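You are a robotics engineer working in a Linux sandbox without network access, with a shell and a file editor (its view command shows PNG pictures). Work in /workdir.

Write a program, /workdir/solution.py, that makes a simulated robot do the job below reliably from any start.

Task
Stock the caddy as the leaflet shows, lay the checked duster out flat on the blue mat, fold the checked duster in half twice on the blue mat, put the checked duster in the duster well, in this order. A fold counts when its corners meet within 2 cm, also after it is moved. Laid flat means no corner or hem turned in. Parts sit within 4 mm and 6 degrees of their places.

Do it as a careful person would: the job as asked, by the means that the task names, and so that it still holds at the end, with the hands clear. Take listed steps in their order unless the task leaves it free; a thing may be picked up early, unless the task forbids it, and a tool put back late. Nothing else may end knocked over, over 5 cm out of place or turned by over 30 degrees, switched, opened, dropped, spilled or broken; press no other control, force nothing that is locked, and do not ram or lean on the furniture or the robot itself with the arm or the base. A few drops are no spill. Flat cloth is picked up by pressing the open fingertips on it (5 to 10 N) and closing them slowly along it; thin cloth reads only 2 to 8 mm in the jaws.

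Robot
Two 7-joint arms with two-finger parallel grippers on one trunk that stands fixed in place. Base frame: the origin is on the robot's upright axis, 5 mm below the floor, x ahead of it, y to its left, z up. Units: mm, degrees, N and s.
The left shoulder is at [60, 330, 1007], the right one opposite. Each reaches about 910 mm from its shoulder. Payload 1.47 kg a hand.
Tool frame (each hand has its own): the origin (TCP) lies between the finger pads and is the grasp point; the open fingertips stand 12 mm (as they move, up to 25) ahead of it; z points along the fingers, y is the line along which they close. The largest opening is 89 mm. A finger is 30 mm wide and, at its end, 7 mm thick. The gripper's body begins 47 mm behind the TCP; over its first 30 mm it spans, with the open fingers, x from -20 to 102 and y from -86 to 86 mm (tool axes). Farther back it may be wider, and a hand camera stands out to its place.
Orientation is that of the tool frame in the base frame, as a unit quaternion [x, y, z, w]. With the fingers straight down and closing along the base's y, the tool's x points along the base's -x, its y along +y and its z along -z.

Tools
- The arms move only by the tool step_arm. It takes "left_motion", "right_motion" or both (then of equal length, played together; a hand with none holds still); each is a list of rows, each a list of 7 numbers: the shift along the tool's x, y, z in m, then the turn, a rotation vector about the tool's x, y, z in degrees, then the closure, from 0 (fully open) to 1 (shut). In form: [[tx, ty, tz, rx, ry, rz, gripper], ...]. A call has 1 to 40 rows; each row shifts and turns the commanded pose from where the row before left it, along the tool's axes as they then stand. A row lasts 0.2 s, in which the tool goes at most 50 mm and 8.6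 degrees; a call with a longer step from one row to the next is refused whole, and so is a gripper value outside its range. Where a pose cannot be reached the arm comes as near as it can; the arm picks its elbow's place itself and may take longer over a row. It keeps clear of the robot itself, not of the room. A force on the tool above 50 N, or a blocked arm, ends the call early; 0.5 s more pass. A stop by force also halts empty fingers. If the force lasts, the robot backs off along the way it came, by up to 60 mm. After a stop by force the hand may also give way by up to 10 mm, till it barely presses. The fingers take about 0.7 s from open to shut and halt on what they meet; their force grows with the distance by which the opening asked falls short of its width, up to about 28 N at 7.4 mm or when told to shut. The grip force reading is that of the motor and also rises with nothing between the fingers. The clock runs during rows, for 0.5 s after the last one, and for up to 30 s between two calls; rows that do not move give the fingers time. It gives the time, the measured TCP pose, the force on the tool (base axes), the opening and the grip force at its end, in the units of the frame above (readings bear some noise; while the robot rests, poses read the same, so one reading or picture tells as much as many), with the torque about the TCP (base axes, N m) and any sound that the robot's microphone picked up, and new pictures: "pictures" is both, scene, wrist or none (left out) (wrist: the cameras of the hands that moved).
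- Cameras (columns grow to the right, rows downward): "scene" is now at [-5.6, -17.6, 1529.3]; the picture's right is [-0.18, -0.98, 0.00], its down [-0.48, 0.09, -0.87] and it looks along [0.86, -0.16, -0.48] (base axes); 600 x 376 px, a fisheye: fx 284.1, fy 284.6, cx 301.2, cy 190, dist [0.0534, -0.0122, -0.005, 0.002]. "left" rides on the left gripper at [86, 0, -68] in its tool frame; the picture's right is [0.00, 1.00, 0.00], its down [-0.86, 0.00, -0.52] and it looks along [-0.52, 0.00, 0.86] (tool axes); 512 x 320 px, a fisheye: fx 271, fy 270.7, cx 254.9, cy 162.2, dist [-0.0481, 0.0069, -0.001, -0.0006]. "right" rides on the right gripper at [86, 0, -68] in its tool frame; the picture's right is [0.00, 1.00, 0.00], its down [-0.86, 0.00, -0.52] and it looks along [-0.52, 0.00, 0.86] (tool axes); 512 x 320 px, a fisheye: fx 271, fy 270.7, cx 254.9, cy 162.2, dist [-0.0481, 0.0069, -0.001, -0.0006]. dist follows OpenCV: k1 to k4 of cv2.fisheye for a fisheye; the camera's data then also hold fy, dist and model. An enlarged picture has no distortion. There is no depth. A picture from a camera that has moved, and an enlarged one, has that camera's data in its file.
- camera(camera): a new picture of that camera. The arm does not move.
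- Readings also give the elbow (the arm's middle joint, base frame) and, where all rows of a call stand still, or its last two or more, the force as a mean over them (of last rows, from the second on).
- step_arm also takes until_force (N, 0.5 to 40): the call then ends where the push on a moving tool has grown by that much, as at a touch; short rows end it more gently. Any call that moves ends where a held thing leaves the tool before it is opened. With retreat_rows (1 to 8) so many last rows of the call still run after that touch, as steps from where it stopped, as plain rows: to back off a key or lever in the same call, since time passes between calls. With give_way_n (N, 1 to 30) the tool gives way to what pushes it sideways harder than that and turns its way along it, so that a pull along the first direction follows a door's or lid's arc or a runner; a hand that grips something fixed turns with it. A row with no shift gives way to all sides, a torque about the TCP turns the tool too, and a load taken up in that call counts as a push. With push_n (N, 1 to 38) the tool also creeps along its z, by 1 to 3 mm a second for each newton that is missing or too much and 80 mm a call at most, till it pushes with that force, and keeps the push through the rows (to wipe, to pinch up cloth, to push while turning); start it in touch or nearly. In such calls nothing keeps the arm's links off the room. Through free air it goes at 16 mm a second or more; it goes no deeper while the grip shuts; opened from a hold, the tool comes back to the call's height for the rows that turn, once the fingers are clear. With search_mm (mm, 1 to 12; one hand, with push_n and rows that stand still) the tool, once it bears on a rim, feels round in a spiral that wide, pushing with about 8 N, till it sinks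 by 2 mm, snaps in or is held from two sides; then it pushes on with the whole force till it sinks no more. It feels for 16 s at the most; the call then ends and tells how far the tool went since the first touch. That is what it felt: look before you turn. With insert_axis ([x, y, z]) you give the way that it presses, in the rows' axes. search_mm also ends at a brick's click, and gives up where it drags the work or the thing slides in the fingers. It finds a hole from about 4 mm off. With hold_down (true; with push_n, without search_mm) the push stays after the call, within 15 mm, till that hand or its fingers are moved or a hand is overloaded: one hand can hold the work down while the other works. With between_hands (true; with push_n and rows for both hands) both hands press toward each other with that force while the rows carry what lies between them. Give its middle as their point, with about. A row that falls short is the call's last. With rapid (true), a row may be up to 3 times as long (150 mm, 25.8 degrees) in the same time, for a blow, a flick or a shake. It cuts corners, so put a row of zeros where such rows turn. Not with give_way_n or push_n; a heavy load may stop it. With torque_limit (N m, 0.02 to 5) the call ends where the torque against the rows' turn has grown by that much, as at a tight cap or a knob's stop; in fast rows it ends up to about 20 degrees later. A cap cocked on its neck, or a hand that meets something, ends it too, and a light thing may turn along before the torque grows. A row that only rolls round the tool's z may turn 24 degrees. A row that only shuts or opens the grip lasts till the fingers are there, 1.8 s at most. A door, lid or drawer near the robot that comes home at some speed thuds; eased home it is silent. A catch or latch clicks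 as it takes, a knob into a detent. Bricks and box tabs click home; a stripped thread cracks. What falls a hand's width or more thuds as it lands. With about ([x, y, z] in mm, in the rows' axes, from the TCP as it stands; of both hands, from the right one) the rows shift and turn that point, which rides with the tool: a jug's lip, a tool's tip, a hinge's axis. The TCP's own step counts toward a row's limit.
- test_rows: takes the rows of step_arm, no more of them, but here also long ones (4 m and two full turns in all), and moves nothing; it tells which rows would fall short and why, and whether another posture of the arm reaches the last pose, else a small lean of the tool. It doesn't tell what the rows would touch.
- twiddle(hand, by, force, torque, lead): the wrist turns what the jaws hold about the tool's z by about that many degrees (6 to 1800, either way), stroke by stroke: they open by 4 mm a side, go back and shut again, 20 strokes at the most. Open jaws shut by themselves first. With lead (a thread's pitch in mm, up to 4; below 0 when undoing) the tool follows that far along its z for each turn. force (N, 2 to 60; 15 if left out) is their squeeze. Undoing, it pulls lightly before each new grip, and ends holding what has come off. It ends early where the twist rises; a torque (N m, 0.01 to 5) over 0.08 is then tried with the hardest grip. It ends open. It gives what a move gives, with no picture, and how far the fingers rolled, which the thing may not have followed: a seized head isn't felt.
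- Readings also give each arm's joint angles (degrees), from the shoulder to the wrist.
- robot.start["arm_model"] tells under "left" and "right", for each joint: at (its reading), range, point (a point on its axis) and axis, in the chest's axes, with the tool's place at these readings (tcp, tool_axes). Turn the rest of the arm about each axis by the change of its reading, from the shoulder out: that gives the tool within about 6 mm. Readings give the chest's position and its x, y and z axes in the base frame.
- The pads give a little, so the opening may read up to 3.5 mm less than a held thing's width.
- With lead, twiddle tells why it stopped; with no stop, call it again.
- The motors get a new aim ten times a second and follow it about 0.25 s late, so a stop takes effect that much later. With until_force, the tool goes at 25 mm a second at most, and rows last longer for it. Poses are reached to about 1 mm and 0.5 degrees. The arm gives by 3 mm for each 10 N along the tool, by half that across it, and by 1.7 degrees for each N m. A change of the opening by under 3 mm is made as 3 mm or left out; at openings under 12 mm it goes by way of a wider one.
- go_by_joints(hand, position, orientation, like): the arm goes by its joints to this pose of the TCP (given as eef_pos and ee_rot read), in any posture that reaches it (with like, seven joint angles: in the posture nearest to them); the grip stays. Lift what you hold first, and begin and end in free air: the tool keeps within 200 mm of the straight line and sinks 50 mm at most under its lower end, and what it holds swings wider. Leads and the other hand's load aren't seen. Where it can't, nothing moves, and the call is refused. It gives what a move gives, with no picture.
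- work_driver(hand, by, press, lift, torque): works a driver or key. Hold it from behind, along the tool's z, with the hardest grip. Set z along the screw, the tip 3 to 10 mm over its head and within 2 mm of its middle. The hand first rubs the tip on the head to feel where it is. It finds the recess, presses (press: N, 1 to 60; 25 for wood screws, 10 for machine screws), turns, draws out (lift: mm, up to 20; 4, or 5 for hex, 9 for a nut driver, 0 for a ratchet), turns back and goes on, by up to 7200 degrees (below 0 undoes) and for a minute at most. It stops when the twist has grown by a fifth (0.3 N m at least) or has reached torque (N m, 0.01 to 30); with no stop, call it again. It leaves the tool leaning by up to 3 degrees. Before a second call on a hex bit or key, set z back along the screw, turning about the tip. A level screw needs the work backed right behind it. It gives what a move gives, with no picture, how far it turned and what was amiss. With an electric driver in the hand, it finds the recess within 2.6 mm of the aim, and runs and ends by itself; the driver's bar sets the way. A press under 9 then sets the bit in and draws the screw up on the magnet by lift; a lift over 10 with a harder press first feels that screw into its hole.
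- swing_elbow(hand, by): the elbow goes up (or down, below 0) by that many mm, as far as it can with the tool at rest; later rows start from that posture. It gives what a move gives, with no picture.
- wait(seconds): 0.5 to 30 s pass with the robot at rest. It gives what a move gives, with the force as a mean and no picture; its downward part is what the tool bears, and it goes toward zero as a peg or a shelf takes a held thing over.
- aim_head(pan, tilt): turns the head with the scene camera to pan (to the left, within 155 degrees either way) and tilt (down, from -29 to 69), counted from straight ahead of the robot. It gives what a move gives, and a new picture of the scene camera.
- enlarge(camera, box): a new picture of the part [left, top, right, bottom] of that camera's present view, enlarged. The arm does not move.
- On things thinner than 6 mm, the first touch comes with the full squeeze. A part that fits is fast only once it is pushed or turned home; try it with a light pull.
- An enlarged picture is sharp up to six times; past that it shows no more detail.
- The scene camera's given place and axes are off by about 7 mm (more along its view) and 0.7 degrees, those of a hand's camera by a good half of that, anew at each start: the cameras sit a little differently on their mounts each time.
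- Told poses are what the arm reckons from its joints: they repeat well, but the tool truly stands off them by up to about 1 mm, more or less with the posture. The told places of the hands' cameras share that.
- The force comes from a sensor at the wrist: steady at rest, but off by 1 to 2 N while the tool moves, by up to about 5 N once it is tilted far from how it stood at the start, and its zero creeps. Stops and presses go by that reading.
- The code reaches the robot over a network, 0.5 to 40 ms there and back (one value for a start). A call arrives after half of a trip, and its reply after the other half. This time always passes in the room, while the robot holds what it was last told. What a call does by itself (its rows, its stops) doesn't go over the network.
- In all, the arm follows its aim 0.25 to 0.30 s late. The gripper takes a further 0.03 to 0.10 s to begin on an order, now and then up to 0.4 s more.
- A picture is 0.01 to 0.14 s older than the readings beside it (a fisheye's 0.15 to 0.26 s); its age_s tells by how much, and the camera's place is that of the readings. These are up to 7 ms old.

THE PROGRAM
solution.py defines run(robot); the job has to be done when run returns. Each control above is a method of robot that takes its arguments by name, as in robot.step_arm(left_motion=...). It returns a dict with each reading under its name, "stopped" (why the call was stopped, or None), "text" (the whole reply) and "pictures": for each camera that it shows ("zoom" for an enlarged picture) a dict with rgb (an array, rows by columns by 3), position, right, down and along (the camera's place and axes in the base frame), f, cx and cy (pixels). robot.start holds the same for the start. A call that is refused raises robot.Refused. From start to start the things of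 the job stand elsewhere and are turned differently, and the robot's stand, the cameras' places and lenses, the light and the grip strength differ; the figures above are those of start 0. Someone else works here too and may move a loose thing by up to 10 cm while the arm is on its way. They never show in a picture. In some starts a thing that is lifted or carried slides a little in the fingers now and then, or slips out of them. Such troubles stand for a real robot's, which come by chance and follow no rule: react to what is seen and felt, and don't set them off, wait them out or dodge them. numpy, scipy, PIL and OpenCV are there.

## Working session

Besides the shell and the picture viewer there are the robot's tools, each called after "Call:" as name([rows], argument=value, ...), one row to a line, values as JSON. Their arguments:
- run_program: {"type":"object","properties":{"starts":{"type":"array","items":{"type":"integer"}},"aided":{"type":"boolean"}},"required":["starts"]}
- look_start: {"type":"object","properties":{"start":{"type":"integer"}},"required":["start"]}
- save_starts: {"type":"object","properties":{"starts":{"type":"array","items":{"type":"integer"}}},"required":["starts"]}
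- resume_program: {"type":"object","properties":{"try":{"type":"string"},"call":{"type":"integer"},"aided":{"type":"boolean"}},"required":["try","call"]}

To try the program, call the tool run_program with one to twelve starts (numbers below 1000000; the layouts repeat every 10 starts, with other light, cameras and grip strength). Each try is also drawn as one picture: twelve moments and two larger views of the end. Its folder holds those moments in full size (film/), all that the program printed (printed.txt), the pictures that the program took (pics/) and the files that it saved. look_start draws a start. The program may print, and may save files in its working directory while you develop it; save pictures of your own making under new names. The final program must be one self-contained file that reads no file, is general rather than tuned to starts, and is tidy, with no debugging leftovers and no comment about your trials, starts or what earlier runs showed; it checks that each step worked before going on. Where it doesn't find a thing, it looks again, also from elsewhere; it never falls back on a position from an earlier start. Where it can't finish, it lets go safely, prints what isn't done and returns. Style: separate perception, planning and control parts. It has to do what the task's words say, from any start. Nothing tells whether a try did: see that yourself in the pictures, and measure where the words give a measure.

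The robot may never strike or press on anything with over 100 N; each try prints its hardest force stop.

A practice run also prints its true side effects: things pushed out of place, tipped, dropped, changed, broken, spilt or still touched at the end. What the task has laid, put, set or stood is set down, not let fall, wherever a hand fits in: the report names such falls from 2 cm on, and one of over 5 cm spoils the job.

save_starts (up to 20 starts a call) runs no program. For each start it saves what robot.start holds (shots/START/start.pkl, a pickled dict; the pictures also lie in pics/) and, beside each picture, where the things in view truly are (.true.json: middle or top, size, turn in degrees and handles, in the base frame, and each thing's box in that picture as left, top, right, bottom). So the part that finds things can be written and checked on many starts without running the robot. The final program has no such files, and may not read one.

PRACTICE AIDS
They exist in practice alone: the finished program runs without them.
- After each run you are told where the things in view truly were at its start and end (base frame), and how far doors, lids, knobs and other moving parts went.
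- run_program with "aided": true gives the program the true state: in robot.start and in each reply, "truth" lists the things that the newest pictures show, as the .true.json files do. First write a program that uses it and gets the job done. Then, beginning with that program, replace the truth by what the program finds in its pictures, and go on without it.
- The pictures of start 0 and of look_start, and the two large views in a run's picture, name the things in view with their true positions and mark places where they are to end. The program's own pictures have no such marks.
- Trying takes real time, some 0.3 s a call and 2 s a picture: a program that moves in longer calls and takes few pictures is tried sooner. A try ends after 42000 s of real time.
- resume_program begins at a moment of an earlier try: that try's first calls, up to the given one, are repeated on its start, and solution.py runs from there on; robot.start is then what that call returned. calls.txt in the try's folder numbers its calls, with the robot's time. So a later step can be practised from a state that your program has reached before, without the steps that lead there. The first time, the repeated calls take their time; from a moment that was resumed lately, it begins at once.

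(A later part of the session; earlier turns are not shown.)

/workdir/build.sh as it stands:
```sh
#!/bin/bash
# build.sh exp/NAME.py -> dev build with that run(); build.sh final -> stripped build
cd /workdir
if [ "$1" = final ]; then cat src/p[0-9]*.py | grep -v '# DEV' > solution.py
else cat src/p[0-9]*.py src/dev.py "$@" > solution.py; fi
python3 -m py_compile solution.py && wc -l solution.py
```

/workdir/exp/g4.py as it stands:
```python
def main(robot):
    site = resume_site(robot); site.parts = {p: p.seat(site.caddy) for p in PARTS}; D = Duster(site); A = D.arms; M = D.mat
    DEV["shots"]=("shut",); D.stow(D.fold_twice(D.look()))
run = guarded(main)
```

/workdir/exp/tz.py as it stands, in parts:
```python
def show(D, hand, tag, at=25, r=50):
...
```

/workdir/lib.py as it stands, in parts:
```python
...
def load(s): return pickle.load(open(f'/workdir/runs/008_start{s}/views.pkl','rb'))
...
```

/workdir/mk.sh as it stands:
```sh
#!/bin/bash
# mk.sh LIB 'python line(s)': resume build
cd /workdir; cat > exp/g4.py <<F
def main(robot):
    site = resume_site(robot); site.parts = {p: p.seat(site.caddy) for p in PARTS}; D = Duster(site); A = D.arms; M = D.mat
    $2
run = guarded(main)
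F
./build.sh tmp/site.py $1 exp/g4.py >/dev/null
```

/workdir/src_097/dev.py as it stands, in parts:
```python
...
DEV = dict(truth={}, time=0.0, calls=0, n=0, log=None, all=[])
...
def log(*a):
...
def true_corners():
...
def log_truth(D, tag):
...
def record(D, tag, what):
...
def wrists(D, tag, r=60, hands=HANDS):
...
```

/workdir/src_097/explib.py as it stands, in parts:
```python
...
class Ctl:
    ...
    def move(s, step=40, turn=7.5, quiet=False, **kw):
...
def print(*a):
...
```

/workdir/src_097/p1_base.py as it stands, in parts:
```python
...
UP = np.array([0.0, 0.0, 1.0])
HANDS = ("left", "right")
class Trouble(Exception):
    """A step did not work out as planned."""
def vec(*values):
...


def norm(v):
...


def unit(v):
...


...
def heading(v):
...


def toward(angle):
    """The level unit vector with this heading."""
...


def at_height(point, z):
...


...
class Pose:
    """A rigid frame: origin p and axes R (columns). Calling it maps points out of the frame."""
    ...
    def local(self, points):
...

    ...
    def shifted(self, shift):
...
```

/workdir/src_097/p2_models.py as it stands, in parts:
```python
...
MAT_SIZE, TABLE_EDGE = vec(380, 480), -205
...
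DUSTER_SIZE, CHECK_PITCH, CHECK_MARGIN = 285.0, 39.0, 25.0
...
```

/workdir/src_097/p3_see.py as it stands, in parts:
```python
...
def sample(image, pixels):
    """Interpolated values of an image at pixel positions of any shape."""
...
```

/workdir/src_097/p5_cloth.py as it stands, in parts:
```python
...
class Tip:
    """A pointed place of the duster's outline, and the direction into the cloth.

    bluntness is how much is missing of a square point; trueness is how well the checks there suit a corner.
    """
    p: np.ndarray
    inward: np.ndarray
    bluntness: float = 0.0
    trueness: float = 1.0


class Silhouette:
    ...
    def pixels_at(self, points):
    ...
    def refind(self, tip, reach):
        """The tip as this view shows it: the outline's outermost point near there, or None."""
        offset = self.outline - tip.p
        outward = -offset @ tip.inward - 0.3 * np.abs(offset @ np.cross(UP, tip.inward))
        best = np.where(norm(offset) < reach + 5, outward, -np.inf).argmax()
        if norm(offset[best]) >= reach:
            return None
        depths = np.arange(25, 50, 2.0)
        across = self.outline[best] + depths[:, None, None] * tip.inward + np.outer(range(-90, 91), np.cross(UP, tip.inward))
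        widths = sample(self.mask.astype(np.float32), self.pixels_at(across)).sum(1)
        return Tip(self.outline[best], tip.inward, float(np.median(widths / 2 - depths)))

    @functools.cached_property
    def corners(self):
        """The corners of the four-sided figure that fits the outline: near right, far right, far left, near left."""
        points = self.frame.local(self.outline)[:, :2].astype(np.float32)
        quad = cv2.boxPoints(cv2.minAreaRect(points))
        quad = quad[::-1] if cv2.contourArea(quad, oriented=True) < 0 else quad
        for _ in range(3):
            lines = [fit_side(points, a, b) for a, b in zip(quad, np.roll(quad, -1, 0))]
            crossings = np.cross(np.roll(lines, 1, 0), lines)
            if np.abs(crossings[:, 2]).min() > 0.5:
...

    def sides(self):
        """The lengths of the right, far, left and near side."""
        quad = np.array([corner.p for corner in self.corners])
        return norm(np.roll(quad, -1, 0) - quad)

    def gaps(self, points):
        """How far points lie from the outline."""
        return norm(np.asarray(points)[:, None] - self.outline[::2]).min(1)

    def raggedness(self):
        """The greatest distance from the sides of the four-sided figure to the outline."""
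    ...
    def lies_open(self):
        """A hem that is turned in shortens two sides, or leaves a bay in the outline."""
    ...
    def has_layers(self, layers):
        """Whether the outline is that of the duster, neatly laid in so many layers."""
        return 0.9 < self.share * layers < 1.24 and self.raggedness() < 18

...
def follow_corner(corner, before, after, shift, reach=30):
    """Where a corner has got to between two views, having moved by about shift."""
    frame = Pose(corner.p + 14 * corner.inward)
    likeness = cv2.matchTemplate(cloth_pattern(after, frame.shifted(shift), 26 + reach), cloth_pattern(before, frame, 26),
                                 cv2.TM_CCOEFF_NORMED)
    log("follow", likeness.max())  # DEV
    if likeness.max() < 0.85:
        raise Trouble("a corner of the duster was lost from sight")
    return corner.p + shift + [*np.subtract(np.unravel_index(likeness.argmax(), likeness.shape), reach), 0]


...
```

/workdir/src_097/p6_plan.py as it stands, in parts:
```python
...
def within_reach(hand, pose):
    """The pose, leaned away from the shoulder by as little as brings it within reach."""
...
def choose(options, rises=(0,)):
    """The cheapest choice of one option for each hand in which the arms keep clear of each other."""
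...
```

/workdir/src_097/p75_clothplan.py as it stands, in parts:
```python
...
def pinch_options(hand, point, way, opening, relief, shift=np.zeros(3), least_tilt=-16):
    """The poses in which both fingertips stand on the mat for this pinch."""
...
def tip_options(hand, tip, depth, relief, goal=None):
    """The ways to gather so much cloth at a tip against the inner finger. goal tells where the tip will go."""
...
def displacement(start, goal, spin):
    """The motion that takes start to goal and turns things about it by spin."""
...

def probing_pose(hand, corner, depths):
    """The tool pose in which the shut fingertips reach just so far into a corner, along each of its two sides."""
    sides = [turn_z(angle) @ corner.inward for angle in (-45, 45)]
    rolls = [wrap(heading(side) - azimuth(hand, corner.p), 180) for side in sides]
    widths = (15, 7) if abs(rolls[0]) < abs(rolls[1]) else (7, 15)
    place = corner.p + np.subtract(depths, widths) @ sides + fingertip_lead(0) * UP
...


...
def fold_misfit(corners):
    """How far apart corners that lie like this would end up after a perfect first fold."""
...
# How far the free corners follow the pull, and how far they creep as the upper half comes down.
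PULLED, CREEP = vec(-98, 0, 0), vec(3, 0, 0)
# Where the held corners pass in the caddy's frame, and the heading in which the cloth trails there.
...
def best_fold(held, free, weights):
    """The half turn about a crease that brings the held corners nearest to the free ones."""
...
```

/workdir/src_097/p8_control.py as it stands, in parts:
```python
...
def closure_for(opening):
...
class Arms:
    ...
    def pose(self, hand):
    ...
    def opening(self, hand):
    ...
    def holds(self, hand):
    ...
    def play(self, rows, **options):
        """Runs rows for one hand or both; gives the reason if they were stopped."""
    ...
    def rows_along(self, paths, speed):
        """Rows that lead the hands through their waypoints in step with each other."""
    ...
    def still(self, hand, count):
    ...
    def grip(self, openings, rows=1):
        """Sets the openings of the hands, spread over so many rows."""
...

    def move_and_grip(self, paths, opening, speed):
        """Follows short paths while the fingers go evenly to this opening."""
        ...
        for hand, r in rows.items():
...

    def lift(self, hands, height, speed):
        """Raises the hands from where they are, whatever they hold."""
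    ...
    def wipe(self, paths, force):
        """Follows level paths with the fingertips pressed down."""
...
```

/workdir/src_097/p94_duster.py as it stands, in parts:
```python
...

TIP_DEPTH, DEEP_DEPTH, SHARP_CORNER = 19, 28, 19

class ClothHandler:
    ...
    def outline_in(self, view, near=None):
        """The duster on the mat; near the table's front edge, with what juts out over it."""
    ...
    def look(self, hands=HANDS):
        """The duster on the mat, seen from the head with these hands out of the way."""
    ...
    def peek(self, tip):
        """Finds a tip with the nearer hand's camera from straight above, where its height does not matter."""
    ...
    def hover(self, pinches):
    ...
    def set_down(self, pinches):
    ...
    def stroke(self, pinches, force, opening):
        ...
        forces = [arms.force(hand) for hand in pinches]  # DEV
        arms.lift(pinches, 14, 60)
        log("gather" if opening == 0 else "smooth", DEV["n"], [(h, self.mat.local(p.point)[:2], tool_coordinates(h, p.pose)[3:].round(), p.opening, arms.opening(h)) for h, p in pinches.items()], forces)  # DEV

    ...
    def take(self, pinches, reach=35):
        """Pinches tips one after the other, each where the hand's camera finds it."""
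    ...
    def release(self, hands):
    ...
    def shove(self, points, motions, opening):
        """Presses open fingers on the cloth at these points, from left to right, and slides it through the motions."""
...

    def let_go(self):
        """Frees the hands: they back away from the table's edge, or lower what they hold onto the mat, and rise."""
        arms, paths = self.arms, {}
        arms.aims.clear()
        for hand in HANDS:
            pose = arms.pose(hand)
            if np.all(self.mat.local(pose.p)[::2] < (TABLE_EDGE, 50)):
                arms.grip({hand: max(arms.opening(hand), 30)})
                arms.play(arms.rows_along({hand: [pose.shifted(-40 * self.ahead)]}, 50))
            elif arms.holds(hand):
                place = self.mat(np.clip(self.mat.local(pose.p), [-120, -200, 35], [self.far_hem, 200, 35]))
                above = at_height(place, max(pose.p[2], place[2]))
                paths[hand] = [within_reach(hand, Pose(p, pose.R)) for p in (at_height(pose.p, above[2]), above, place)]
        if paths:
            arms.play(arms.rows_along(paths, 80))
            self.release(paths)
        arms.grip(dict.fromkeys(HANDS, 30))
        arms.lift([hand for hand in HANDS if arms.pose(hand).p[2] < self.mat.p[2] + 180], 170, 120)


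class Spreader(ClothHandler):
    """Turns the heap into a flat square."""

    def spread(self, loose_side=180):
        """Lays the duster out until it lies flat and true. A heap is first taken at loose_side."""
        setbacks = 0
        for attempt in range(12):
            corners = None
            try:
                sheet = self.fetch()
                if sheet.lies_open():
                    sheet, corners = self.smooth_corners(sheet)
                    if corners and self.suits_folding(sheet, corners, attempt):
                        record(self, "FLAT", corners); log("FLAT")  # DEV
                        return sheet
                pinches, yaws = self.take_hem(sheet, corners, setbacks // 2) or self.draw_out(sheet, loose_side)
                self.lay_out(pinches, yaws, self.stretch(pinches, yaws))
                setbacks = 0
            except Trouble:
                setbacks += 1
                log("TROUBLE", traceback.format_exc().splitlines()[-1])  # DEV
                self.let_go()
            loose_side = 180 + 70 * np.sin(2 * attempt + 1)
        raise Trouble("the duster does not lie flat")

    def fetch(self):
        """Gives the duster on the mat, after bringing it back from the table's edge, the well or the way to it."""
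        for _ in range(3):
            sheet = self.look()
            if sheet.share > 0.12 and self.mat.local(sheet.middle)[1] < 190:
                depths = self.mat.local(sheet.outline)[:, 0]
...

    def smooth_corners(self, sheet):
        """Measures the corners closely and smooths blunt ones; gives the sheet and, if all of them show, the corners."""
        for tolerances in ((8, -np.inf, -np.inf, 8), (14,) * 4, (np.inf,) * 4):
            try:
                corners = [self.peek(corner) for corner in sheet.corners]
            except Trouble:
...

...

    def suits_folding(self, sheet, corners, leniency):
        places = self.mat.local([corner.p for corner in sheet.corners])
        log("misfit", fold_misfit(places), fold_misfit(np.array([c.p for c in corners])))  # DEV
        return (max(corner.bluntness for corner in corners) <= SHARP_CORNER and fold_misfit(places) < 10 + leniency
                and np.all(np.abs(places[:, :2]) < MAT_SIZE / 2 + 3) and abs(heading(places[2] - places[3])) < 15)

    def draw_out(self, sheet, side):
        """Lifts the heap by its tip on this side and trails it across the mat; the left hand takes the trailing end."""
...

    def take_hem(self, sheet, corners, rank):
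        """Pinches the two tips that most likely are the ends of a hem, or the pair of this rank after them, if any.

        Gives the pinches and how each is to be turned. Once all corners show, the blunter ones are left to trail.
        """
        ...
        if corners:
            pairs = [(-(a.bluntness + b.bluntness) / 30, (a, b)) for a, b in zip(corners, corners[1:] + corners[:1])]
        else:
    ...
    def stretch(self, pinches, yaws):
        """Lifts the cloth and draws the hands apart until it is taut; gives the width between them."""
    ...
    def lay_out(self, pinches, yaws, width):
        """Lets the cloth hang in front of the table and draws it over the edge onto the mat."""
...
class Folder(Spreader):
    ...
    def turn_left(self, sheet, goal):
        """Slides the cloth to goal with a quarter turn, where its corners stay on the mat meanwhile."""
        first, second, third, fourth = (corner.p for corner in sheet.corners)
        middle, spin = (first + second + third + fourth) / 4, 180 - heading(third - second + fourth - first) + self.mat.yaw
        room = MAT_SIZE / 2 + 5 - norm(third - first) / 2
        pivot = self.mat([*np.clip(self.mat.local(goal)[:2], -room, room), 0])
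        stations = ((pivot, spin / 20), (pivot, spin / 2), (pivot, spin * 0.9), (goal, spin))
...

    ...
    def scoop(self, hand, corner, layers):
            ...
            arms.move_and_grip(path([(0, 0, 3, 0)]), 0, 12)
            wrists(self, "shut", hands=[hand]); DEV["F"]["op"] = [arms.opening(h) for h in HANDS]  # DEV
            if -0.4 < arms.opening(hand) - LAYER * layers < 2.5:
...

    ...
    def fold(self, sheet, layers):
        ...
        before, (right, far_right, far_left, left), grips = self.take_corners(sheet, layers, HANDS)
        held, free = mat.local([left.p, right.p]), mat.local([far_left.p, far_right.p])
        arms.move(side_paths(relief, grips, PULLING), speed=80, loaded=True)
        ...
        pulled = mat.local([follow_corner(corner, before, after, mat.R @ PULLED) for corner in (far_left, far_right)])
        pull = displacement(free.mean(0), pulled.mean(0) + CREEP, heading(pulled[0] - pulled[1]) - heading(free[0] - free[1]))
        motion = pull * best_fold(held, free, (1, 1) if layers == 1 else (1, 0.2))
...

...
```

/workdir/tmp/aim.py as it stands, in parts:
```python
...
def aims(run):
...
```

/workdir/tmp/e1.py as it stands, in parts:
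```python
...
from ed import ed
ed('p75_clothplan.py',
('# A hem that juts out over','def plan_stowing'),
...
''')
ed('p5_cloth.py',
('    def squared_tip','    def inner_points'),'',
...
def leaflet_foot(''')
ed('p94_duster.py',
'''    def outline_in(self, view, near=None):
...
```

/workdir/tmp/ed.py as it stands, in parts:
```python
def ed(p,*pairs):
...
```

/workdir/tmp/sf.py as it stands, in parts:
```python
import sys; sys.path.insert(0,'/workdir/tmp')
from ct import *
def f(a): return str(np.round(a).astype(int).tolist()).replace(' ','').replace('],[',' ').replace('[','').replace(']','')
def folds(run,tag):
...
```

```bash
cd /workdir && cat tmp/ed.py && cat > tmp/e2.py <<'E'
import sys; sys.path.insert(0,'/workdir/tmp')
from ed import ed
ed('p5_cloth.py','''    bluntness is how much is missing of a square point; trueness is how well the checks there suit a corner.
    """
    p: np.ndarray
    inward: np.ndarray
    bluntness: float = 0.0
    trueness: float = 1.0
''','''    bluntness is how much is missing of a square point, and lopsidedness how far the cloth behind it lies to its
    left. trueness is how well the checks there suit a corner.
    """
    p: np.ndarray
    inward: np.ndarray
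    bluntness: float = 0.0
    lopsidedness: float = 0.0
    trueness: float = 1.0

    @property
    def apex(self):
        """Where the very corner is to be expected, which a curled tip does not show."""
        return self.p + 0.7 * self.lopsidedness * np.cross(UP, self.inward) - np.clip(self.bluntness / 5, 0, 2.5) * self.inward
''',
('        depths = np.arange(25, 50, 2.0)','\n    @functools.cached_property'),'''        depths, asides = np.arange(5, 50, 2.0), np.arange(-90, 91)
        across = self.outline[best] + depths[:, None, None] * tip.inward + np.outer(asides, np.cross(UP, tip.inward))
        cloth = sample(self.mask.astype(np.float32), self.pixels_at(across))
        widths = cloth.sum(1) + 1e-6
        return Tip(self.outline[best], tip.inward, float(np.median((widths / 2 - depths)[depths >= 25])),
                   float(np.mean((cloth @ asides / widths)[depths < 20])))
''')
E
python3 tmp/e2.py; cat > tmp/pk4.py <<'E'
import sys; sys.path.insert(0,'/workdir/tmp')
from sf import *
class H(ClothHandler):
    def __init__(s,mat): s.mat=mat
out={}
for tag in ('F1','F2'):
  out[tag]=[]
  for d,r,F,held,free,s in folds(sys.argv[1],tag):
    run=os.path.basename(d); Q=np.array([F['held'][1],F['free'][1],F['free'][0],F['held'][0]]); T=[]
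    for k in range(4):
        v=lv(run,F['n0']+1+k); M=v.mat; t=Tip(M(Q[k]),M.R@toward(45+90*k)); S=H(M).outline_in(v,t.p+8*t.inward); n=S.refind(t,35)
        o=M.local(S.outline)-M.local(n.p); sg=np.sign(toward(45+90*k)); o=o*sg; o=o[(norm(o)<30)]
        T.append(dict(p=M.local(n.p),apex=M.local(n.apex),b=n.bluntness,l=n.lopsidedness,box=M.local(n.p)+o.min(0)*sg))
    out[tag].append(dict(run=run,T=T,F=F,K=r['K'],held=held,free=free,Q=Q))
pickle.dump(out,open('/workdir/tmp/pk4.pkl','wb'))
E
python3 tmp/pk4.py 097; cat > tmp/pk5.py <<'E'
import sys; sys.path.insert(0,'/workdir/tmp')
from sf import *
out=pickle.load(open('/workdir/tmp/pk4.pkl','rb'))
def sim(tag,key,creep,w):
    res=[]
    for o in out[tag]:
        F=o['F']; P=np.array([key(t) for t in o['T']]); held,free=P[[3,0]],P[[2,1]]; pulled=F['pulled']+free-F['free']
        pull = displacement(free.mean(0), pulled.mean(0) + creep, heading(pulled[0] - pulled[1]) - heading(free[0] - free[1]))
        dm=(pull*best_fold(held,free,w))(F['held'])-F['aimed']; K=o['K'].copy(); K[o['held']]+=dm if tag=='F1' else dm[0]
        res.append(norm(K[o['held']]-K[o['free']]).max() if tag=='F1' else norm(K[:,None]-K).max())
    return np.array(res)
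for tag,w in (('F1',(1,1)),('F2',(1,.2)),('F2',(1,.02))):
  for name,key in (('p',lambda t:t['p']),('apex',lambda t:t['apex']),('box',lambda t:t['box']),('mix',lambda t:(t['box']+t['p'])/2)):
    for c in ((3,0,0),(1.5,0,0),(0,0,0),(0,1.5,0)):
        r=sim(tag,key,np.array(c),w); print(tag,w,name,c,r.mean().round(1),f(r))
E
python3 tmp/pk5.py
```

```text
def ed(p,*pairs):
    p='/workdir/src/'+p; s=open(p).read()
    for a,b in zip(pairs[::2],pairs[1::2]):
        if isinstance(a,tuple):
            i=s.index(a[0]); j=s.index(a[1],i); s=s[:i]+b+s[j:]
        else:
            assert s.count(a)==1,(s.count(a),a); s=s.replace(a,b)
    open(p,'w').write(s)
F1 (1, 1) p (3, 0, 0) 13.8 11,16,12,12,15,26,13,11,21,17,15,9,7,14,13,14,18,4
F1 (1, 1) p (1.5, 0, 0) 13.7 11,17,11,11,15,24,14,11,21,16,15,11,6,14,14,14,18,5
F1 (1, 1) p (0, 0, 0) 13.8 12,18,9,11,15,23,15,12,21,14,14,12,6,13,14,15,18,6
F1 (1, 1) p (0, 1.5, 0) 13.9 10,17,9,12,17,23,15,12,21,14,13,11,8,14,13,14,19,7
F1 (1, 1) apex (3, 0, 0) 12.5 10,12,7,13,14,25,11,11,19,14,15,7,8,13,13,11,18,4
F1 (1, 1) apex (1.5, 0, 0) 12.6 10,13,6,12,14,23,13,12,19,14,14,8,7,13,14,12,18,5
F1 (1, 1) apex (0, 0, 0) 12.9 10,14,5,12,14,22,14,13,19,15,14,9,7,13,14,13,18,6
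F1 (1, 1) apex (0, 1.5, 0) 13.1 9,13,5,13,15,23,13,13,20,16,14,8,9,14,13,14,19,6
F1 (1, 1) box (3, 0, 0) 12.4 11,9,7,13,15,27,11,11,19,14,15,6,9,12,13,11,18,3
F1 (1, 1) box (1.5, 0, 0) 12.3 10,10,6,13,15,26,12,12,19,14,15,6,8,12,13,11,17,4
F1 (1, 1) box (0, 0, 0) 12.5 10,10,5,12,15,25,13,13,19,15,15,6,7,12,14,12,17,5
F1 (1, 1) box (0, 1.5, 0) 12.7 9,9,5,13,17,26,12,13,19,16,14,6,8,13,13,13,19,5
F1 (1, 1) mix (3, 0, 0) 12.8 11,12,9,13,15,26,12,10,19,15,15,6,8,13,13,12,18,4
F1 (1, 1) mix (1.5, 0, 0) 12.8 11,13,8,12,15,25,13,11,19,14,14,7,7,13,14,13,17,5
F1 (1, 1) mix (0, 0, 0) 13.0 11,14,6,12,15,23,14,12,19,14,14,8,6,13,14,13,17,6
F1 (1, 1) mix (0, 1.5, 0) 13.1 10,13,6,13,17,24,13,12,20,15,14,7,8,14,13,12,18,6
F2 (1, 0.2) p (3, 0, 0) 17.6 12,18,9,12,17,29,19,28,39,23,12,12,12,16,15,17,10
F2 (1, 0.2) p (1.5, 0, 0) 17.2 12,17,8,10,16,29,20,28,39,22,13,11,13,15,14,17,10
F2 (1, 0.2) p (0, 0, 0) 17.0 12,16,8,9,15,29,21,28,38,21,14,11,14,13,13,18,10
F2 (1, 0.2) p (0, 1.5, 0) 17.0 12,16,8,9,15,29,22,28,37,21,15,10,15,13,13,17,10
F2 (1, 0.2) apex (3, 0, 0) 18.1 13,21,11,13,17,29,15,28,40,23,11,15,10,17,17,17,11
F2 (1, 0.2) apex (1.5, 0, 0) 17.5 12,20,10,11,16,29,15,28,39,22,12,14,10,16,15,17,10
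F2 (1, 0.2) apex (0, 0, 0) 17.0 12,19,9,10,15,29,15,28,39,21,12,14,10,14,14,17,10
F2 (1, 0.2) apex (0, 1.5, 0) 16.7 12,18,8,10,15,29,15,28,37,21,14,12,10,14,14,17,10
F2 (1, 0.2) box (3, 0, 0) 18.4 13,22,12,14,16,29,17,28,41,23,10,16,11,18,16,17,11
F2 (1, 0.2) box (1.5, 0, 0) 17.7 12,20,11,13,15,29,16,28,41,22,10,15,10,16,15,17,10
F2 (1, 0.2) box (0, 0, 0) 17.2 12,19,10,11,15,29,15,28,41,21,11,14,10,15,14,17,10
F2 (1, 0.2) box (0, 1.5, 0) 16.9 12,18,9,12,15,29,15,28,40,20,12,13,10,14,14,17,10
F2 (1, 0.2) mix (3, 0, 0) 17.7 12,20,10,13,16,29,15,28,40,23,11,14,10,17,16,17,10
F2 (1, 0.2) mix (1.5, 0, 0) 17.2 12,18,9,12,15,29,15,28,40,22,12,13,10,16,15,17,10
F2 (1, 0.2) mix (0, 0, 0) 16.8 12,17,9,10,15,29,15,28,40,21,12,12,10,14,14,18,10
F2 (1, 0.2) mix (0, 1.5, 0) 16.6 12,16,8,11,15,29,16,28,38,20,14,11,11,14,13,17,10
F2 (1, 0.02) p (3, 0, 0) 17.9 12,19,9,11,17,32,19,28,38,23,12,12,12,16,15,18,10
F2 (1, 0.02) p (1.5, 0, 0) 17.5 12,18,8,10,16,33,20,28,38,22,12,12,13,15,14,19,10
F2 (1, 0.02) p (0, 0, 0) 17.4 12,17,8,8,15,33,21,28,37,21,13,11,14,13,13,20,10
F2 (1, 0.02) p (0, 1.5, 0) 17.2 12,16,8,9,15,31,22,29,36,20,14,10,15,13,12,20,10
F2 (1, 0.02) apex (3, 0, 0) 18.0 13,23,12,13,16,29,15,28,38,23,10,15,10,17,16,18,11
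F2 (1, 0.02) apex (1.5, 0, 0) 17.4 12,21,11,11,15,29,15,28,38,22,11,15,10,16,15,18,10
F2 (1, 0.02) apex (0, 0, 0) 17.0 12,20,10,10,15,29,15,28,37,21,12,14,10,14,14,19,10
F2 (1, 0.02) apex (0, 1.5, 0) 16.7 12,19,9,10,15,29,15,28,36,20,13,13,10,14,14,18,10
F2 (1, 0.02) box (3, 0, 0) 18.7 13,22,12,15,16,29,18,28,42,23,9,16,12,18,16,18,11
F2 (1, 0.02) box (1.5, 0, 0) 18.0 12,21,12,13,15,29,17,28,42,22,10,15,11,16,15,19,10
F2 (1, 0.02) box (0, 0, 0) 17.5 12,20,11,12,15,29,16,28,42,21,10,14,10,15,14,20,10
F2 (1, 0.02) box (0, 1.5, 0) 17.2 12,19,10,12,15,29,15,28,40,20,12,13,11,15,14,19,10
F2 (1, 0.02) mix (3, 0, 0) 17.8 13,20,10,13,16,29,15,28,40,23,10,14,10,17,16,18,10
F2 (1, 0.02) mix (1.5, 0, 0) 17.3 12,19,9,11,15,29,15,28,40,22,11,13,10,16,15,19,10
F2 (1, 0.02) mix (0, 0, 0) 16.9 12,18,9,10,15,29,15,28,40,21,12,12,11,14,14,20,10
F2 (1, 0.02) mix (0, 1.5, 0) 16.7 12,17,8,10,15,29,16,28,38,20,13,11,12,14,13,19,10
```

```bash
cd /workdir && cat > tmp/e2.py <<'E'
import sys; sys.path.insert(0,'/workdir/tmp')
from ed import ed
ed('p75_clothplan.py','PULLED, CREEP = vec(-98, 0, 0), vec(3, 0, 0)','PULLED, CREEPS = vec(-98, 0, 0), {1: vec(2, 0, 0), 2: vec(0, 1.5, 0)}')
ed('p94_duster.py','held, free = mat.local([left.p, right.p]), mat.local([far_left.p, far_right.p])','held, free = mat.local([left.apex, right.apex]), mat.local([far_left.apex, far_right.apex])',
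'pulled.mean(0) + CREEP,','pulled.mean(0) + CREEPS[layers],')
ed('p5_cloth.py','    return corner.p + shift + [*np.sub','    return corner.apex + shift + [*np.sub','self.raggedness() < 18','self.raggedness() < 28')
E
python3 tmp/e2.py; python3 mksite.py '097_start9[0-9]'; cat > exp/tu.py <<'E'
def show(D, tag):
    s = D.look(); c = D.peek(s.corners[0]); K = true_corners(); k = K[norm(K - c.p).argmin()]
    log("SHOW", tag, DEV["n"], c.bluntness, D.mat.local(c.p), D.mat.local(k), (k - c.p) @ c.inward); return c
def unroll(D, c, depth=38, by=35):
    start = c.p + depth * c.inward
    ps = choose([[o for h in HANDS for o in pinch_options(h, start, c.inward, 0, D.relief)]])
    D.hover(ps); D.set_down(ps); D.arms.wipe({h: [D.arms.pose(h).shifted(by * c.inward)] for h in ps}, 4); D.arms.lift(ps, 150, 100)
def pluck(D, c, depth):
    ps = choose([[o for h in HANDS for o in tip_options(h, c, depth, D.relief)]])
    D.take(ps); D.arms.move({h: [D.arms.pose(h).shifted(15 * UP), D.arms.pose(h).shifted(-10 * UP - 25 * c.inward)] for h in ps}, speed=60); D.release(ps)
E
./mk.sh exp/tu.py 'c = show(D, "start"); pluck(D, c, 19); c = show(D, "plucked"); D.smooth(c); c = show(D, "smoothed"); D.pat(c); c = show(D, "patted")'
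```

```text
(no output)
```

Call:
resume_program(try="097_start94", call=441, aided=true)

```text
start 94: the program ran to its end; ended at 966 s after 46 calls; force stops 0; side effects: none; picture: runs/098_start94/film.png
truly, at the start (base frame, mm): chalk carton middle [520.0, 564.0, 801.0], turned 79.0 degrees; chalk carton middle [561.0, 451.0, 801.0], turned -90.0 degrees; chalk carton middle [553.0, 174.0, 801.0], turned 165.0 degrees; chalk carton middle [562.0, 275.0, 801.0], turned -90.0 degrees; board rubber middle [626.0, 75.0, 776.0], turned 177.0 degrees; chalk holder middle [716.0, 105.0, 810.0], turned -90.0 degrees; checked duster middle [763.0, -196.0, 764.0], its own corners [[747.0, -144.0, 748.0], [671.0, -176.0, 763.0], [808.0, -312.0, 748.0], [799.0, -149.0, 753.0]], 29% lying open; blue mat top [705.0, -169.0, 747.0], turned -90.0 degrees; duster well top [735.0, 260.0, 763.0], turned -90.0 degrees
truly, at the end (base frame, mm): chalk carton middle [759.0, 475.0, 806.0], turned 90.0 degrees; chalk carton middle [655.0, 475.0, 806.0], turned -90.0 degrees; chalk carton middle [810.0, 476.0, 806.0], turned -90.0 degrees; chalk carton middle [707.0, 474.0, 806.0], turned -90.0 degrees; board rubber middle [780.0, 398.0, 781.0], turned -90.0 degrees; chalk holder middle [667.0, 397.0, 817.0], turned -75.0 degrees; checked duster middle [683.0, -127.0, 752.0], its own corners [[813.0, -259.0, 769.0], [567.0, -248.0, 749.0], [541.0, 11.0, 750.0], [822.0, 11.0, 760.0]], 92% lying open; blue mat top [705.0, -169.0, 747.0], turned -90.0 degrees; duster well top [735.0, 261.0, 763.0], turned -90.0 degrees; caddy kit board middle [687.0, 331.0, 765.0], turned -90.0 degrees; blackboard caddy middle [735.0, 332.0, 776.0], turned -90.0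 degrees
```

```bash
cd /workdir && d=$(ls -d runs/* | tail -1); echo $d; grep -E "SHOW|gather|smooth|Err|Troub" $d/log.txt | cut -c1-200
```

```text
runs/098_start94
c10 t903 SHOW start 3 19.04 [-137.5  -85.4    0. ] [-131.7  -74.1    0.7] 12.11
c17 t916 gather 4 [[right [-124.7  -71.2] [-44.   0.   0.] 28 2.20]] [[-1.2 -1.5  8.1]]
c25 t927 SHOW plucked 6 23.03 [-142.9  -92.1    0. ] [-136.8  -77.1    1.7] 15.10
c31 t941 smooth 6 [[right [-139.4  -88.5] [-43.  -2.  -3.] 0 50.00]] [[0.  1.5 5.6]]
c36 t948 SHOW smoothed 8 19.57 [-145.3  -95.7    0. ] [-138.8  -80.1    0.7] 15.83
c46 t966 SHOW patted 10 20.45 [-144.7  -95.3    0. ] [-137.8  -78.1    1.7] 17.27
```

```bash
cd /workdir && ./mk.sh exp/tu.py 'c = show(D, "start"); unroll(D, c, 40, 30); c = show(D, "unrolled40"); unroll(D, c, 14, 25); c = show(D, "unrolled14"); D.smooth(c); c = show(D, "smoothed")'
```

```text
(no output)
```

Call:
resume_program(try="097_start94", call=441, aided=true)

```text
start 94: the program ran to its end; ended at 961 s after 41 calls; force stops 0; side effects: none; picture: runs/099_start94/film.png
truly, at the start (base frame, mm): chalk carton middle [520.0, 564.0, 801.0], turned 79.0 degrees; chalk carton middle [561.0, 451.0, 801.0], turned -90.0 degrees; chalk carton middle [553.0, 174.0, 801.0], turned 165.0 degrees; chalk carton middle [562.0, 275.0, 801.0], turned -90.0 degrees; board rubber middle [626.0, 75.0, 776.0], turned 177.0 degrees; chalk holder middle [716.0, 105.0, 810.0], turned -90.0 degrees; checked duster middle [763.0, -196.0, 764.0], its own corners [[747.0, -144.0, 748.0], [671.0, -176.0, 763.0], [808.0, -312.0, 748.0], [799.0, -149.0, 753.0]], 29% lying open; blue mat top [705.0, -169.0, 747.0], turned -90.0 degrees; duster well top [735.0, 260.0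, 763.0], turned -90.0 degrees
truly, at the end (base frame, mm): chalk carton middle [759.0, 475.0, 806.0], turned 90.0 degrees; chalk carton middle [655.0, 475.0, 806.0], turned -90.0 degrees; chalk carton middle [810.0, 476.0, 806.0], turned -90.0 degrees; chalk carton middle [707.0, 474.0, 806.0], turned -90.0 degrees; board rubber middle [780.0, 398.0, 781.0], turned -90.0 degrees; chalk holder middle [667.0, 397.0, 817.0], turned -75.0 degrees; checked duster middle [692.0, -117.0, 752.0], its own corners [[823.0, -250.0, 767.0], [576.0, -243.0, 748.0], [550.0, 20.0, 750.0], [832.0, 20.0, 760.0]], 91% lying open; blue mat top [705.0, -169.0, 747.0], turned -90.0 degrees; duster well top [735.0, 261.0, 763.0], turned -90.0 degrees; caddy kit board middle [687.0, 331.0, 765.0], turned -90.0 degrees; blackboard caddy middle [735.0, 332.0, 776.0], turned -90.0 degrees
```

```bash
cd /workdir && d=$(ls -d runs/* | tail -1); echo $d; grep -E "SHOW|gather|smooth|Err|Troub" $d/log.txt | cut -c1-200; grep -A22 "^c624" runs/097_start94/log.txt | tail -24 | cut -c1-150
```

```text
runs/099_start94
c10 t903 SHOW start 3 19.13 [-137.3  -85.4    0. ] [-131.7  -74.1    0.7] 11.95
c20 t922 SHOW unrolled40 5 19.82 [-134.8  -82.7    0. ] [-128.7  -72.1    0.7] 11.86
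c30 t940 SHOW unrolled14 7 21.25 [-132.9  -83.1    0. ] [-127.7  -72.1    0.7] 11.48
c36 t954 smooth 7 [[right [-129.4  -79.4] [-43.  -2.  -3.] 0 50.00]] [[0.7 0.9 5.3]]
c41 t961 SHOW smoothed 9 17.15 [-135.6  -85.2    0. ] [-128.7  -73.1    0.7] 13.51
c624 t1257 LOOK 137 share 1.04 [297 292 288 288] rag 8 | [[-160,-95,1],[97,-58,12],[115,193,11],[-167,187,1]] open 0.94 top 17
c628 t1263    pair [[[-167.  185.] 0.68] [[-154. -101.] 0.68]] 4.74 -0.04
c628 t1263    pair [[[128. 190.] 0.59] [[-167.  185.] 0.68]] 4.65 0.21
c628 t1263    pair [[[-154. -101.] 0.68] [[117. -90.] 0.50]] 4.10 0.15
c628 t1263    pair [[[128. 190.] 0.59] [[117. -90.] 0.50]] 4.08 0.03
c628 t1263    pair [[[-154. -101.] 0.68] [[140. -56.] 0.22]] 3.45 0.21
c635 t1278 gather 140 [[left [-150.8  175.7] [-120.    0.    0.] 28 1.90]] [[-1.3  1.1  6.8]]
c640 t1286 gather 141 [[right [-143.4  -87.4] [138.   0.   0.] 28 0.00]] [[-1.6 -1.2  9. ]]
c648 t1298 gather 142 [[right [-136.3  -80.8] [138.   0.   0.] 32 2.20]] [[-1.1 -1.3  6.9]]
c650 t1306 width 274.86 [ 0.5  0.6 -1.3] [1.50 1.50]
c652 t1312    down 143 [[103,-75,11],[-146,-84,1],[-169,179,1],[100,193,10]] open 0.92 top 20
c655 t1316 TROUBLE! <run_path>.Trouble: the duster does not lie flat
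c658 t1322    restore right [-53.  17.  32.  76.  -9.  89. -23.] [-29.  15.   0.  76.   0.  89. -28.] None
c659 t1322 LOOK 144 share 1.02 [289 283 292 293] rag 6 | [[123,-78,16],[-146,-84,1],[-169,179,1],[103,195,9]] open 0.94 top 16
c667 t1335 peek 148 [[[-132.  -99.] 16] [[125. -68.] 13] [[100. 205.] 10] [[-167.  178.] 6]]
c673 t1349 smooth 148 [[right [-128.5  -95.3] [-39.  -2.  -3.] 0 50.30]] [[0.9 0.6 4.4]]
c687 t1380 smooth 149 [[right [116.4 -69. ] [36. 15.  7.] 0 50.00]] [[-0.8  0.7  4.9]]
c701 t1408 smooth 150 [[left [ 96.6 200.9] [-41.  20. -13.] 0 50.00]] [[-0.9 -0.5  4.8]]
c711 t1425 LOOK 152 share 1.03 [289 285 293 293] rag 7 | [[132,-80,11],[-149,-100,1],[-167,177,1],[108,195,9]] open 0.95 top 12
c718 t1438    off right [494.6 -19.3 864.   35.6  16.3  11.6] 3.32 0.28 256.45 [-14.50 15.00 49.20 130.20 -27.30 21.90 20.00] []
c719 t1438 peek 156 [[[-147. -102.] 5] [[133. -71.] 9] [[101. 203.] 12] [[-164.  178.] 7]]
c719 t1438 misfit 7.91 6.69
c719 t1438 FLAT
```

```bash
cd /workdir && for d in runs/09[47]_*; do grep -E "LOOK|peek [0-9]|misfit|FLAT" $d/log.txt | awk -v d=${d##*start} '/misfit/{m=$0; p=prev; l=look; getline; if ($0 !~ /FLAT/) print d, substr(l,1,60), "|", substr(p,20), "|", m} /LOOK/{look=$0} {prev=$0}'; done | sed -E 's/ +/ /g' | cut -c1-230
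```

```text
80 c238 t472 LOOK 67 share 0.98 [283 283 282 281] rag 7 | [[-19 | [[-190. -27.] 2] [[ 93. -64.] 6] [[110. 217.] 5] [[-149. 237.] 13]] | c246 t482 misfit 1.30 7.70
81 c279 t543 LOOK 79 share 1.04 [295 283 295 291] rag 4 | [[149 | [[-161. -46.] 0] [[124. -77.] 3] [[145. 194.] 19] [[-127. 241.] 6]] | c287 t555 misfit 6.50 20.48
88 c256 t560 LOOK 71 share 1.03 [282 292 295 287] rag 10 | [[13 | [[-154. -116.] 3] [[123. -93.] 10] [[115. 184.] 8] [[-169. 170.] 3]] | c264 t572 misfit 12.45 12.43
90 c316 t681 LOOK 77 share 1.04 [298 295 283 287] rag 6 | [[-19 | [[-192. -72.] 7] [[ 95. -85.] 4] [[ 96. 194.] 14] [[-178. 206.] 5]] | c324 t693 misfit 8.73 4.79
94 c433 t879 LOOK 98 share 1.02 [287 283 298 290] rag 8 | [[118 | [[[-137. -86.] 19] [[120. -71.] 12] [[125. 184.] 11] [[-151. 187.] 8]] | c441 t892 misfit 8.44 10.85
94 c595 t1201 LOOK 129 share 1.03 [284 285 300 292] rag 7 | [[1 | [[[-109. -63.] 19] [[153. -39.] 8] [[135. 228.] 10] [[-142. 212.] 9]] | c603 t1213 misfit 8.03 10.32
96 c280 t562 LOOK 67 share 1.03 [285 294 295 282] rag 5 | [[115 | [[-168. -87.] 1] [[107. -83.] 12] [[127. 203.] -2] [[-154. 190.] 14]] | c288 t573 misfit 18.65 29.39
97 c616 t1256 LOOK 145 share 1.05 [298 294 291 284] rag 7 | [[- | [[[-187. -113.] 3] [[ 102. -106.] 8] [[ 93. 181.] 2] [[-192. 167.] 6]] | c624 t1270 misfit 10.34 7.71
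```

```bash
cd /workdir; grep -h " foot " runs/097*/log.txt runs/094*/log.txt | awk '{print $4,$5,$6}' | tr '\n' ';'; grep -n "CREEP\|apex" src/*.py | cut -c1-170; cat src/p6_plan.py
```

```text
159.00 115 215.00;190.00 115 215.00;142.00 102.00 215.00;158.00 115 215.00;168.00 115 215.00;190.00 115 215.00;190.00 115 215.00;178.00 115 215.00;190.00 115 215.00;180.00 115 203.17;190.00 115 215.00;190.00 115 162.90;142.00 102.00 215.00;161.00 115 215.00;167.00 115 215.00;190.00 115 215.00;190.00 115 215.00;178.00 115 215.00;190.00 115 215.00;181.00 115 201.84;190.00 115 215.00;190.00 115 164.42;src/p5_cloth.py:21:    def apex(self):
src/p5_cloth.py:208:    return corner.apex + shift + [*np.subtract(np.unravel_index(likeness.argmax(), likeness.shape), reach), 0]
src/p75_clothplan.py:185:PULLED, CREEPS = vec(-98, 0, 0), {1: vec(2, 0, 0), 2: vec(0, 1.5, 0)}
src/p94_duster.py:378:        held, free = mat.local([left.apex, right.apex]), mat.local([far_left.apex, far_right.apex])
src/p94_duster.py:383:        pull = displacement(free.mean(0), pulled.mean(0) + CREEPS[layers], heading(pulled[0] - pulled[1]) - heading(free[0] - free[1]))


# ======================================================================================
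# Planning: what the arms can reach
# ======================================================================================

SHOULDERS = {"left": vec(60, 330, 1007), "right": vec(60, -330, 1007)}
FINGERS_DOWN = np.diag([1.0, -1.0, -1.0])


def leaning(lean):
    """The turn that leans downward fingers toward the level vector lean, by its length."""
    return turn([lean[1], -lean[0], 0])


def tool_pose(p, yaw=0.0, lean=(0, 0)):
    """A tool pose whose camera side points along yaw."""
    return Pose(p, leaning(lean) @ turn_z(yaw) @ FINGERS_DOWN)


def azimuth(hand, point):
    return heading(point - SHOULDERS[hand])


def tool_coordinates(hand, pose, roll=0.0):
    """Position, yaw and lean of a tool pose, with the yaw that needs the wrist's roll nearest to roll."""
    along = pose.R[:, 2]
    lean = np.degrees(np.arccos(np.clip(-along[2], -1, 1))) * unit(along[:2])
    middle = azimuth(hand, pose.p) + roll
    return np.r_[pose.p, middle + wrap(heading(leaning(-lean) @ pose.R[:, 0]) - middle), lean]


def wrist_roll(hand, pose):
    return tool_coordinates(hand, pose)[3] - azimuth(hand, pose.p)


def wrist_place(hand, pose):
    along = pose.R[:, 2]
    flange = pose.p - 247 * along
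    inward = SHOULDERS[hand] - flange
    return flange + 76 * unit(inward - (inward @ along) * along)


def spare_reach(hand, pose):
    """How much farther the arm could stretch at this tool pose; negative if it is out of reach."""
    return 640 - float(norm(wrist_place(hand, pose) - SHOULDERS[hand]))


def wrist_bend(hand, pose):
    """The angle from the tool up to the forearm; where it passes zero, the wrist flips over."""
    arm = wrist_place(hand, pose) - SHOULDERS[hand]
    span = norm(arm)
    forearm = np.arcsin(arm[2] / span) - np.arccos(min((351 ** 2 + span ** 2 - 298 ** 2) / (2 * 351 * span), 1))
    return float(np.degrees(forearm - np.arctan2(pose.R[2, 2], pose.R[:2, 2] @ unit(arm[:2])))) - 13


def reachable(hand, pose):
    return spare_reach(hand, pose) >= 0 and wrist_bend(hand, pose) >= 8 and abs(wrist_roll(hand, pose)) <= 145


def within_reach(hand, pose):
    """The pose, leaned away from the shoulder by as little as brings it within reach."""
    for lean in range(0, 80, 2):
        leaned = Pose(pose.p, leaning(lean * toward(azimuth(hand, pose.p))) @ pose.R)
        if spare_reach(hand, leaned) >= 0:
            break
    return leaned


PARKED = {"left": tool_pose([540, 600, 1100]), "right": tool_pose([540, -590, 1100])}
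PARKED_JOINTS = [-30, 15, 0, 80, 0, 85, -30]
CLEAR_OF_MAT = {"left": tool_pose([600, 400, 1080]), "right": PARKED["right"]}


class Relief:
    """The heights of the things on the table, as a map with a margin round each of them."""
    CORNER, CELL, SHAPE = vec(200, -800), 2.0, (520, 900)

    def __init__(self, mat, boxes, margin=4):
        self.mat, self.level = mat, mat.p[2]
        self.heights = np.full(self.SHAPE, self.level, np.float32)
        for corners in sorted((box.corners() for box in boxes), key=lambda c: c[:, 2].max()):
            cells = 16 * (corners[:, :2] - self.CORNER)[:, ::-1] / self.CELL
            cv2.fillConvexPoly(self.heights, cv2.convexHull(cells.astype(np.int32)), corners[:, 2].max(), shift=4)
        across = 2 * int(margin / self.CELL) + 1
        self.heights = cv2.dilate(self.heights, cv2.getStructuringElement(cv2.MORPH_ELLIPSE, (across, across)))

    def bears(self, points):
        """Which points lie between the table's front edge, just before the mat, and the end of the arms' reach."""
        return np.abs(self.mat.local(points)[..., 0] - 35) < MAT_SIZE[0] / 2 + 75

    def clearance(self, points):
        cells = np.clip(np.rint((points[..., :2] - self.CORNER) / self.CELL), 0, np.subtract(self.SHAPE, 1)).astype(int)
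        return (points[..., 2] - self.heights[cells[..., 0], cells[..., 1]]).min(-1)

    def under_hand(self, pose, opening):
        """How far the hand could sink from this pose before it touches something."""
        return self.clearance(pose(hand_points(round(opening))))


@dataclass
class Option:
    """A pose that a hand could take, and how much speaks against it."""
    hand: str
    pose: Pose
    cost: float

    def balls(self):
        """The hand and the arm as balls (x, y, z, radius)."""
        wrist, shoulder = wrist_place(self.hand, self.pose), SHOULDERS[self.hand]
        elbow = (wrist + shoulder) / 2 + UP * np.sqrt(max(325 ** 2 - norm(wrist - shoulder) ** 2 / 4, 0))
        return np.vstack([np.column_stack([self.pose(HAND_BALLS[:, :3]), HAND_BALLS[:, 3]]),
                          np.insert(np.linspace([wrist, shoulder], elbow, 6).reshape(-1, 3), 3, ARM_RADIUS, axis=1)])


def arm_gap(a, b, rise=0):
    """The least distance between two arms, with the first raised by rise."""
    return float((norm(a.balls[:, None, :3] + rise * UP - b.balls[:, :3]) - a.balls[:, None, 3] - b.balls[:, 3]).min())


def choose(options, rises=(0,)):
    """The cheapest choice of one option for each hand in which the arms keep clear of each other."""
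    for choice in sorted(itertools.product(*options), key=lambda c: sum(option.cost for option in c)):
        if len(choice) == 1 or all(arm_gap(*choice, rise) > 20 for rise in rises):
            return {option.hand: option for option in choice}
    raise Trouble("the hands cannot get there")


def moving_order(starts, paths):
    """Whether the hands best follow their paths together or one after the other, as groups of hands."""
    def room(order):
        stands, gaps = {hand: [Option(hand, starts[hand], 0)] for hand in HANDS}, []
        for group in order:
            for hand in group:
                knots = [tool_coordinates(hand, within_reach(hand, pose)) for pose in (starts[hand], *paths[hand])]
                stands[hand] = [Option(hand, tool_pose(c[:3], c[3], c[4:]), 0)
                                for a, b in zip(knots, knots[1:]) for c in np.linspace(a, b, 9)[1:]]
            gaps += [arm_gap(*(s[min(k, len(s) - 1)] for s in stands.values())) for k in range(len(stands[group[0]]))]
            stands = {hand: s[-1:] for hand, s in stands.items()}
        return np.minimum(np.array(gaps) - 70, 0).min()

    return max([[list(paths)], *([[hand] for hand in order] for order in itertools.permutations(paths))], key=room)
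```

```bash
cd /workdir && grep -n "class Trouble" -A3 src/p1_base.py && cat > tmp/e2.py <<'E'
import sys; sys.path.insert(0,'/workdir/tmp')
from ed import ed
ed('p8_control.py','''    def move_and_grip(self, paths''','''    def firm_up(self, hands):
        """Shuts the fingers anew where they have halted on something that has since given way."""
        slack = [hand for hand in hands if self.holds(hand) and self.state[f"{hand}_grip_force"] < 9]
        if slack:
            self.play({hand: [[0] * 6 + [closure_for(self.opening(hand) + 3.5)], *self.still(hand, 2)] for hand in slack})
            log("firmed", [(self.opening(h), self.state[f"{h}_grip_force"]) for h in slack])  # DEV

    def move_and_grip(self, paths''')
ed('p94_duster.py','''        arms.lift(pinches, 14, 60)
''','''        arms.firm_up(pinches)
        arms.lift(pinches, 14, 60)
''',
'''            wrists(self, "shut", hands''','''            arms.firm_up([hand])
            wrists(self, "shut", hands''',
('    def let_go(self):','\n\nclass Spreader'),'''    def let_go(self):
        """Frees the hands: they back away from the table's edge, or trail what they hold onto the mat, and rise."""
        arms = self.arms
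        arms.aims.clear()
        for hand in HANDS:
            if np.all(self.mat.local(arms.pose(hand).p)[::2] < (TABLE_EDGE, 50)):
                arms.grip({hand: max(arms.opening(hand), 30)})
                arms.play(arms.rows_along({hand: [arms.pose(hand).shifted(-40 * self.ahead)]}, 50))
        self.raise_empty_hands()
        for _ in range(3):
            paths = {hand: plan_putting_back(hand, arms.pose(hand), self.mat) for hand in HANDS if arms.holds(hand)}
            if paths and not arms.play(arms.rows_along(paths, 100)):
                self.release(paths)
        arms.grip(dict.fromkeys(HANDS, 30))
        self.raise_empty_hands()

    def raise_empty_hands(self):
        arms = self.arms
        arms.lift([hand for hand in HANDS if not arms.holds(hand) and arms.pose(hand).p[2] < self.mat.p[2] + 180], 170, 120)
''',
('    def spread(self, loose_side','    def fetch'),'''    def spread(self, loose_side=180):
        """Lays the duster out until it lies flat and true. A heap is first taken at loose_side."""
        setbacks = refusals = 0
        for attempt in range(SPREADING_ROUNDS):
            corners = None
            try:
                sheet = self.fetch()
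                if sheet.lies_open():
                    sheet, corners = self.smooth_corners(sheet)
                    if corners and self.suits_folding(sheet, corners, refusals):
                        record(self, "FLAT", corners); log("FLAT")  # DEV
                        return sheet
                    refusals += 1
                rank = setbacks // 2 + (refusals % 3 == 0 and bool(corners))
                pinches, yaws = self.take_hem(sheet, corners, rank) or self.draw_out(sheet, loose_side)
                self.lay_out(pinches, yaws, self.stretch(pinches, yaws))
                setbacks = 0
            except Trouble:
                setbacks += 1
                log("TROUBLE", traceback.format_exc().splitlines()[-1])  # DEV
                self.let_go()
                if setbacks == 7:
                    raise
            loose_side = 180 + 70 * np.sin(2 * attempt + 1)
        raise Trouble("the duster does not lie flat")

''',
'''        for tolerances in ((8, -np.inf, -np.inf, 8), (14,) * 4, (np.inf,) * 4):
            try:''','''        for tolerances in ((8, -np.inf, -np.inf, 8), (14,) * 4, (np.inf,) * 4):
            sheet = sheet if self.lies_square(sheet) else self.straighten(sheet)
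            try:''',
('    def suits_folding','    def draw_out'),'''    def lies_square(self, sheet):
        """Whether an open cloth lies wholly on the mat, and along its sides."""
        return np.all(np.abs(self.mat.local(sheet.outline)[:, :2]) < MAT_SIZE / 2) and abs(sheet.skew()) < 12

    def straighten(self, sheet):
        goal = self.mat([self.far_hem - DUSTER_SIZE / 2 + 6, self.left_hem - DUSTER_SIZE / 2, 0])
        lead = sheet.middle + 70 * unit(goal - sheet.middle)
        return self.shove([lead], [displacement(sheet.middle, goal, -sheet.skew())], 80)

    def suits_folding(self, sheet, corners, leniency):
        places = np.array([corner.p for corner in sheet.corners])
        log("misfit", fold_misfit(places), fold_misfit(np.array([c.apex for c in corners])), self.lies_square(sheet))  # DEV
        return (max(corner.bluntness for corner in corners) <= SHARP_CORNER + leniency / 2 and self.lies_square(sheet)
                and fold_misfit(places) < 10 + 2 * leniency)

''',
'Once all corners show, the blunter ones are left to trail.','Once all corners show, the blunter ones are taken.',
'pairs = [(-(a.bluntness + b.bluntness) / 30','pairs = [((a.bluntness + b.bluntness) / 30',
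'TIP_DEPTH, DEEP_DEPTH, SHARP_CORNER = 19, 28, 19','TIP_DEPTH, DEEP_DEPTH, SHARP_CORNER, SPREADING_ROUNDS = 19, 28, 17, 20',
'''        first, second, third, fourth = (corner.p for corner in sheet.corners)
        middle, spin = (first + second + third + fourth) / 4, 180 - heading(third - second + fourth - first) + self.mat.yaw
        room = MAT_SIZE / 2 + 5 - norm(third - first) / 2
''','''        quad = sheet.quad()
        middle, spin, room = quad.mean(0), 90 - sheet.skew(), MAT_SIZE / 2 + 5 - norm(quad[2] - quad[0]) / 2
''',
'places = np.array([corner.p for corner in sheet.corners])\n        log("misfit", fold_misfit(places)','log("misfit", fold_misfit(sheet.quad())','and fold_misfit(places) <','and fold_misfit(sheet.quad()) <')
ed('p5_cloth.py',('    def sides(self):','    def gaps'),'''    def quad(self):
        return np.array([corner.p for corner in self.corners])

    def sides(self):
        """The lengths of the right, far, left and near side."""
        return norm(np.roll(self.quad(), -1, 0) - self.quad())

    def skew(self):
        """How far the near and the far side are turned against the frame."""
        return heading([-1, -1, 1, 1] @ self.quad()) - 90 - self.frame.yaw

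''','''        quad = np.array([corner.p for corner in self.corners])
        return float(self.gaps''','''        quad = self.quad()
        return float(self.gaps''')
ed('p75_clothplan.py','def probing_pose','''def plan_putting_back(hand, pose, mat):
    """A path that lifts hanging cloth over the table, wherever it is held, and lowers it onto the mat."""
    side = np.clip(mat.local(pose.p)[1], -150, 150)
    points = (at_height(pose.p, mat.p[2] + 320), mat([-20, side, 320]), mat([50, side, 45]))
    return [within_reach(hand, Pose(point, pose.R)) for point in points]


def probing_pose''')
E
python3 tmp/e2.py && cat > exp/tv.py <<'E'
def stepwise(A, D):
    move = A.move
    def mv(paths, speed=230, **kw):
        if speed != 75: return move(paths, speed, **kw)
        for k in range(len(paths["left"])):
            move({h: p[k] for h, p in paths.items()}, speed, settle=0, loaded=True); log_truth(D, f"st{k}")
    A.move = mv
E
./mk.sh exp/tv.py 'stepwise(A, D); s = D.fold(D.look(), 1); record(D, "F1", s)'
```

```text
24:class Trouble(Exception):
25-    """A step did not work out as planned."""
26-
27-
```

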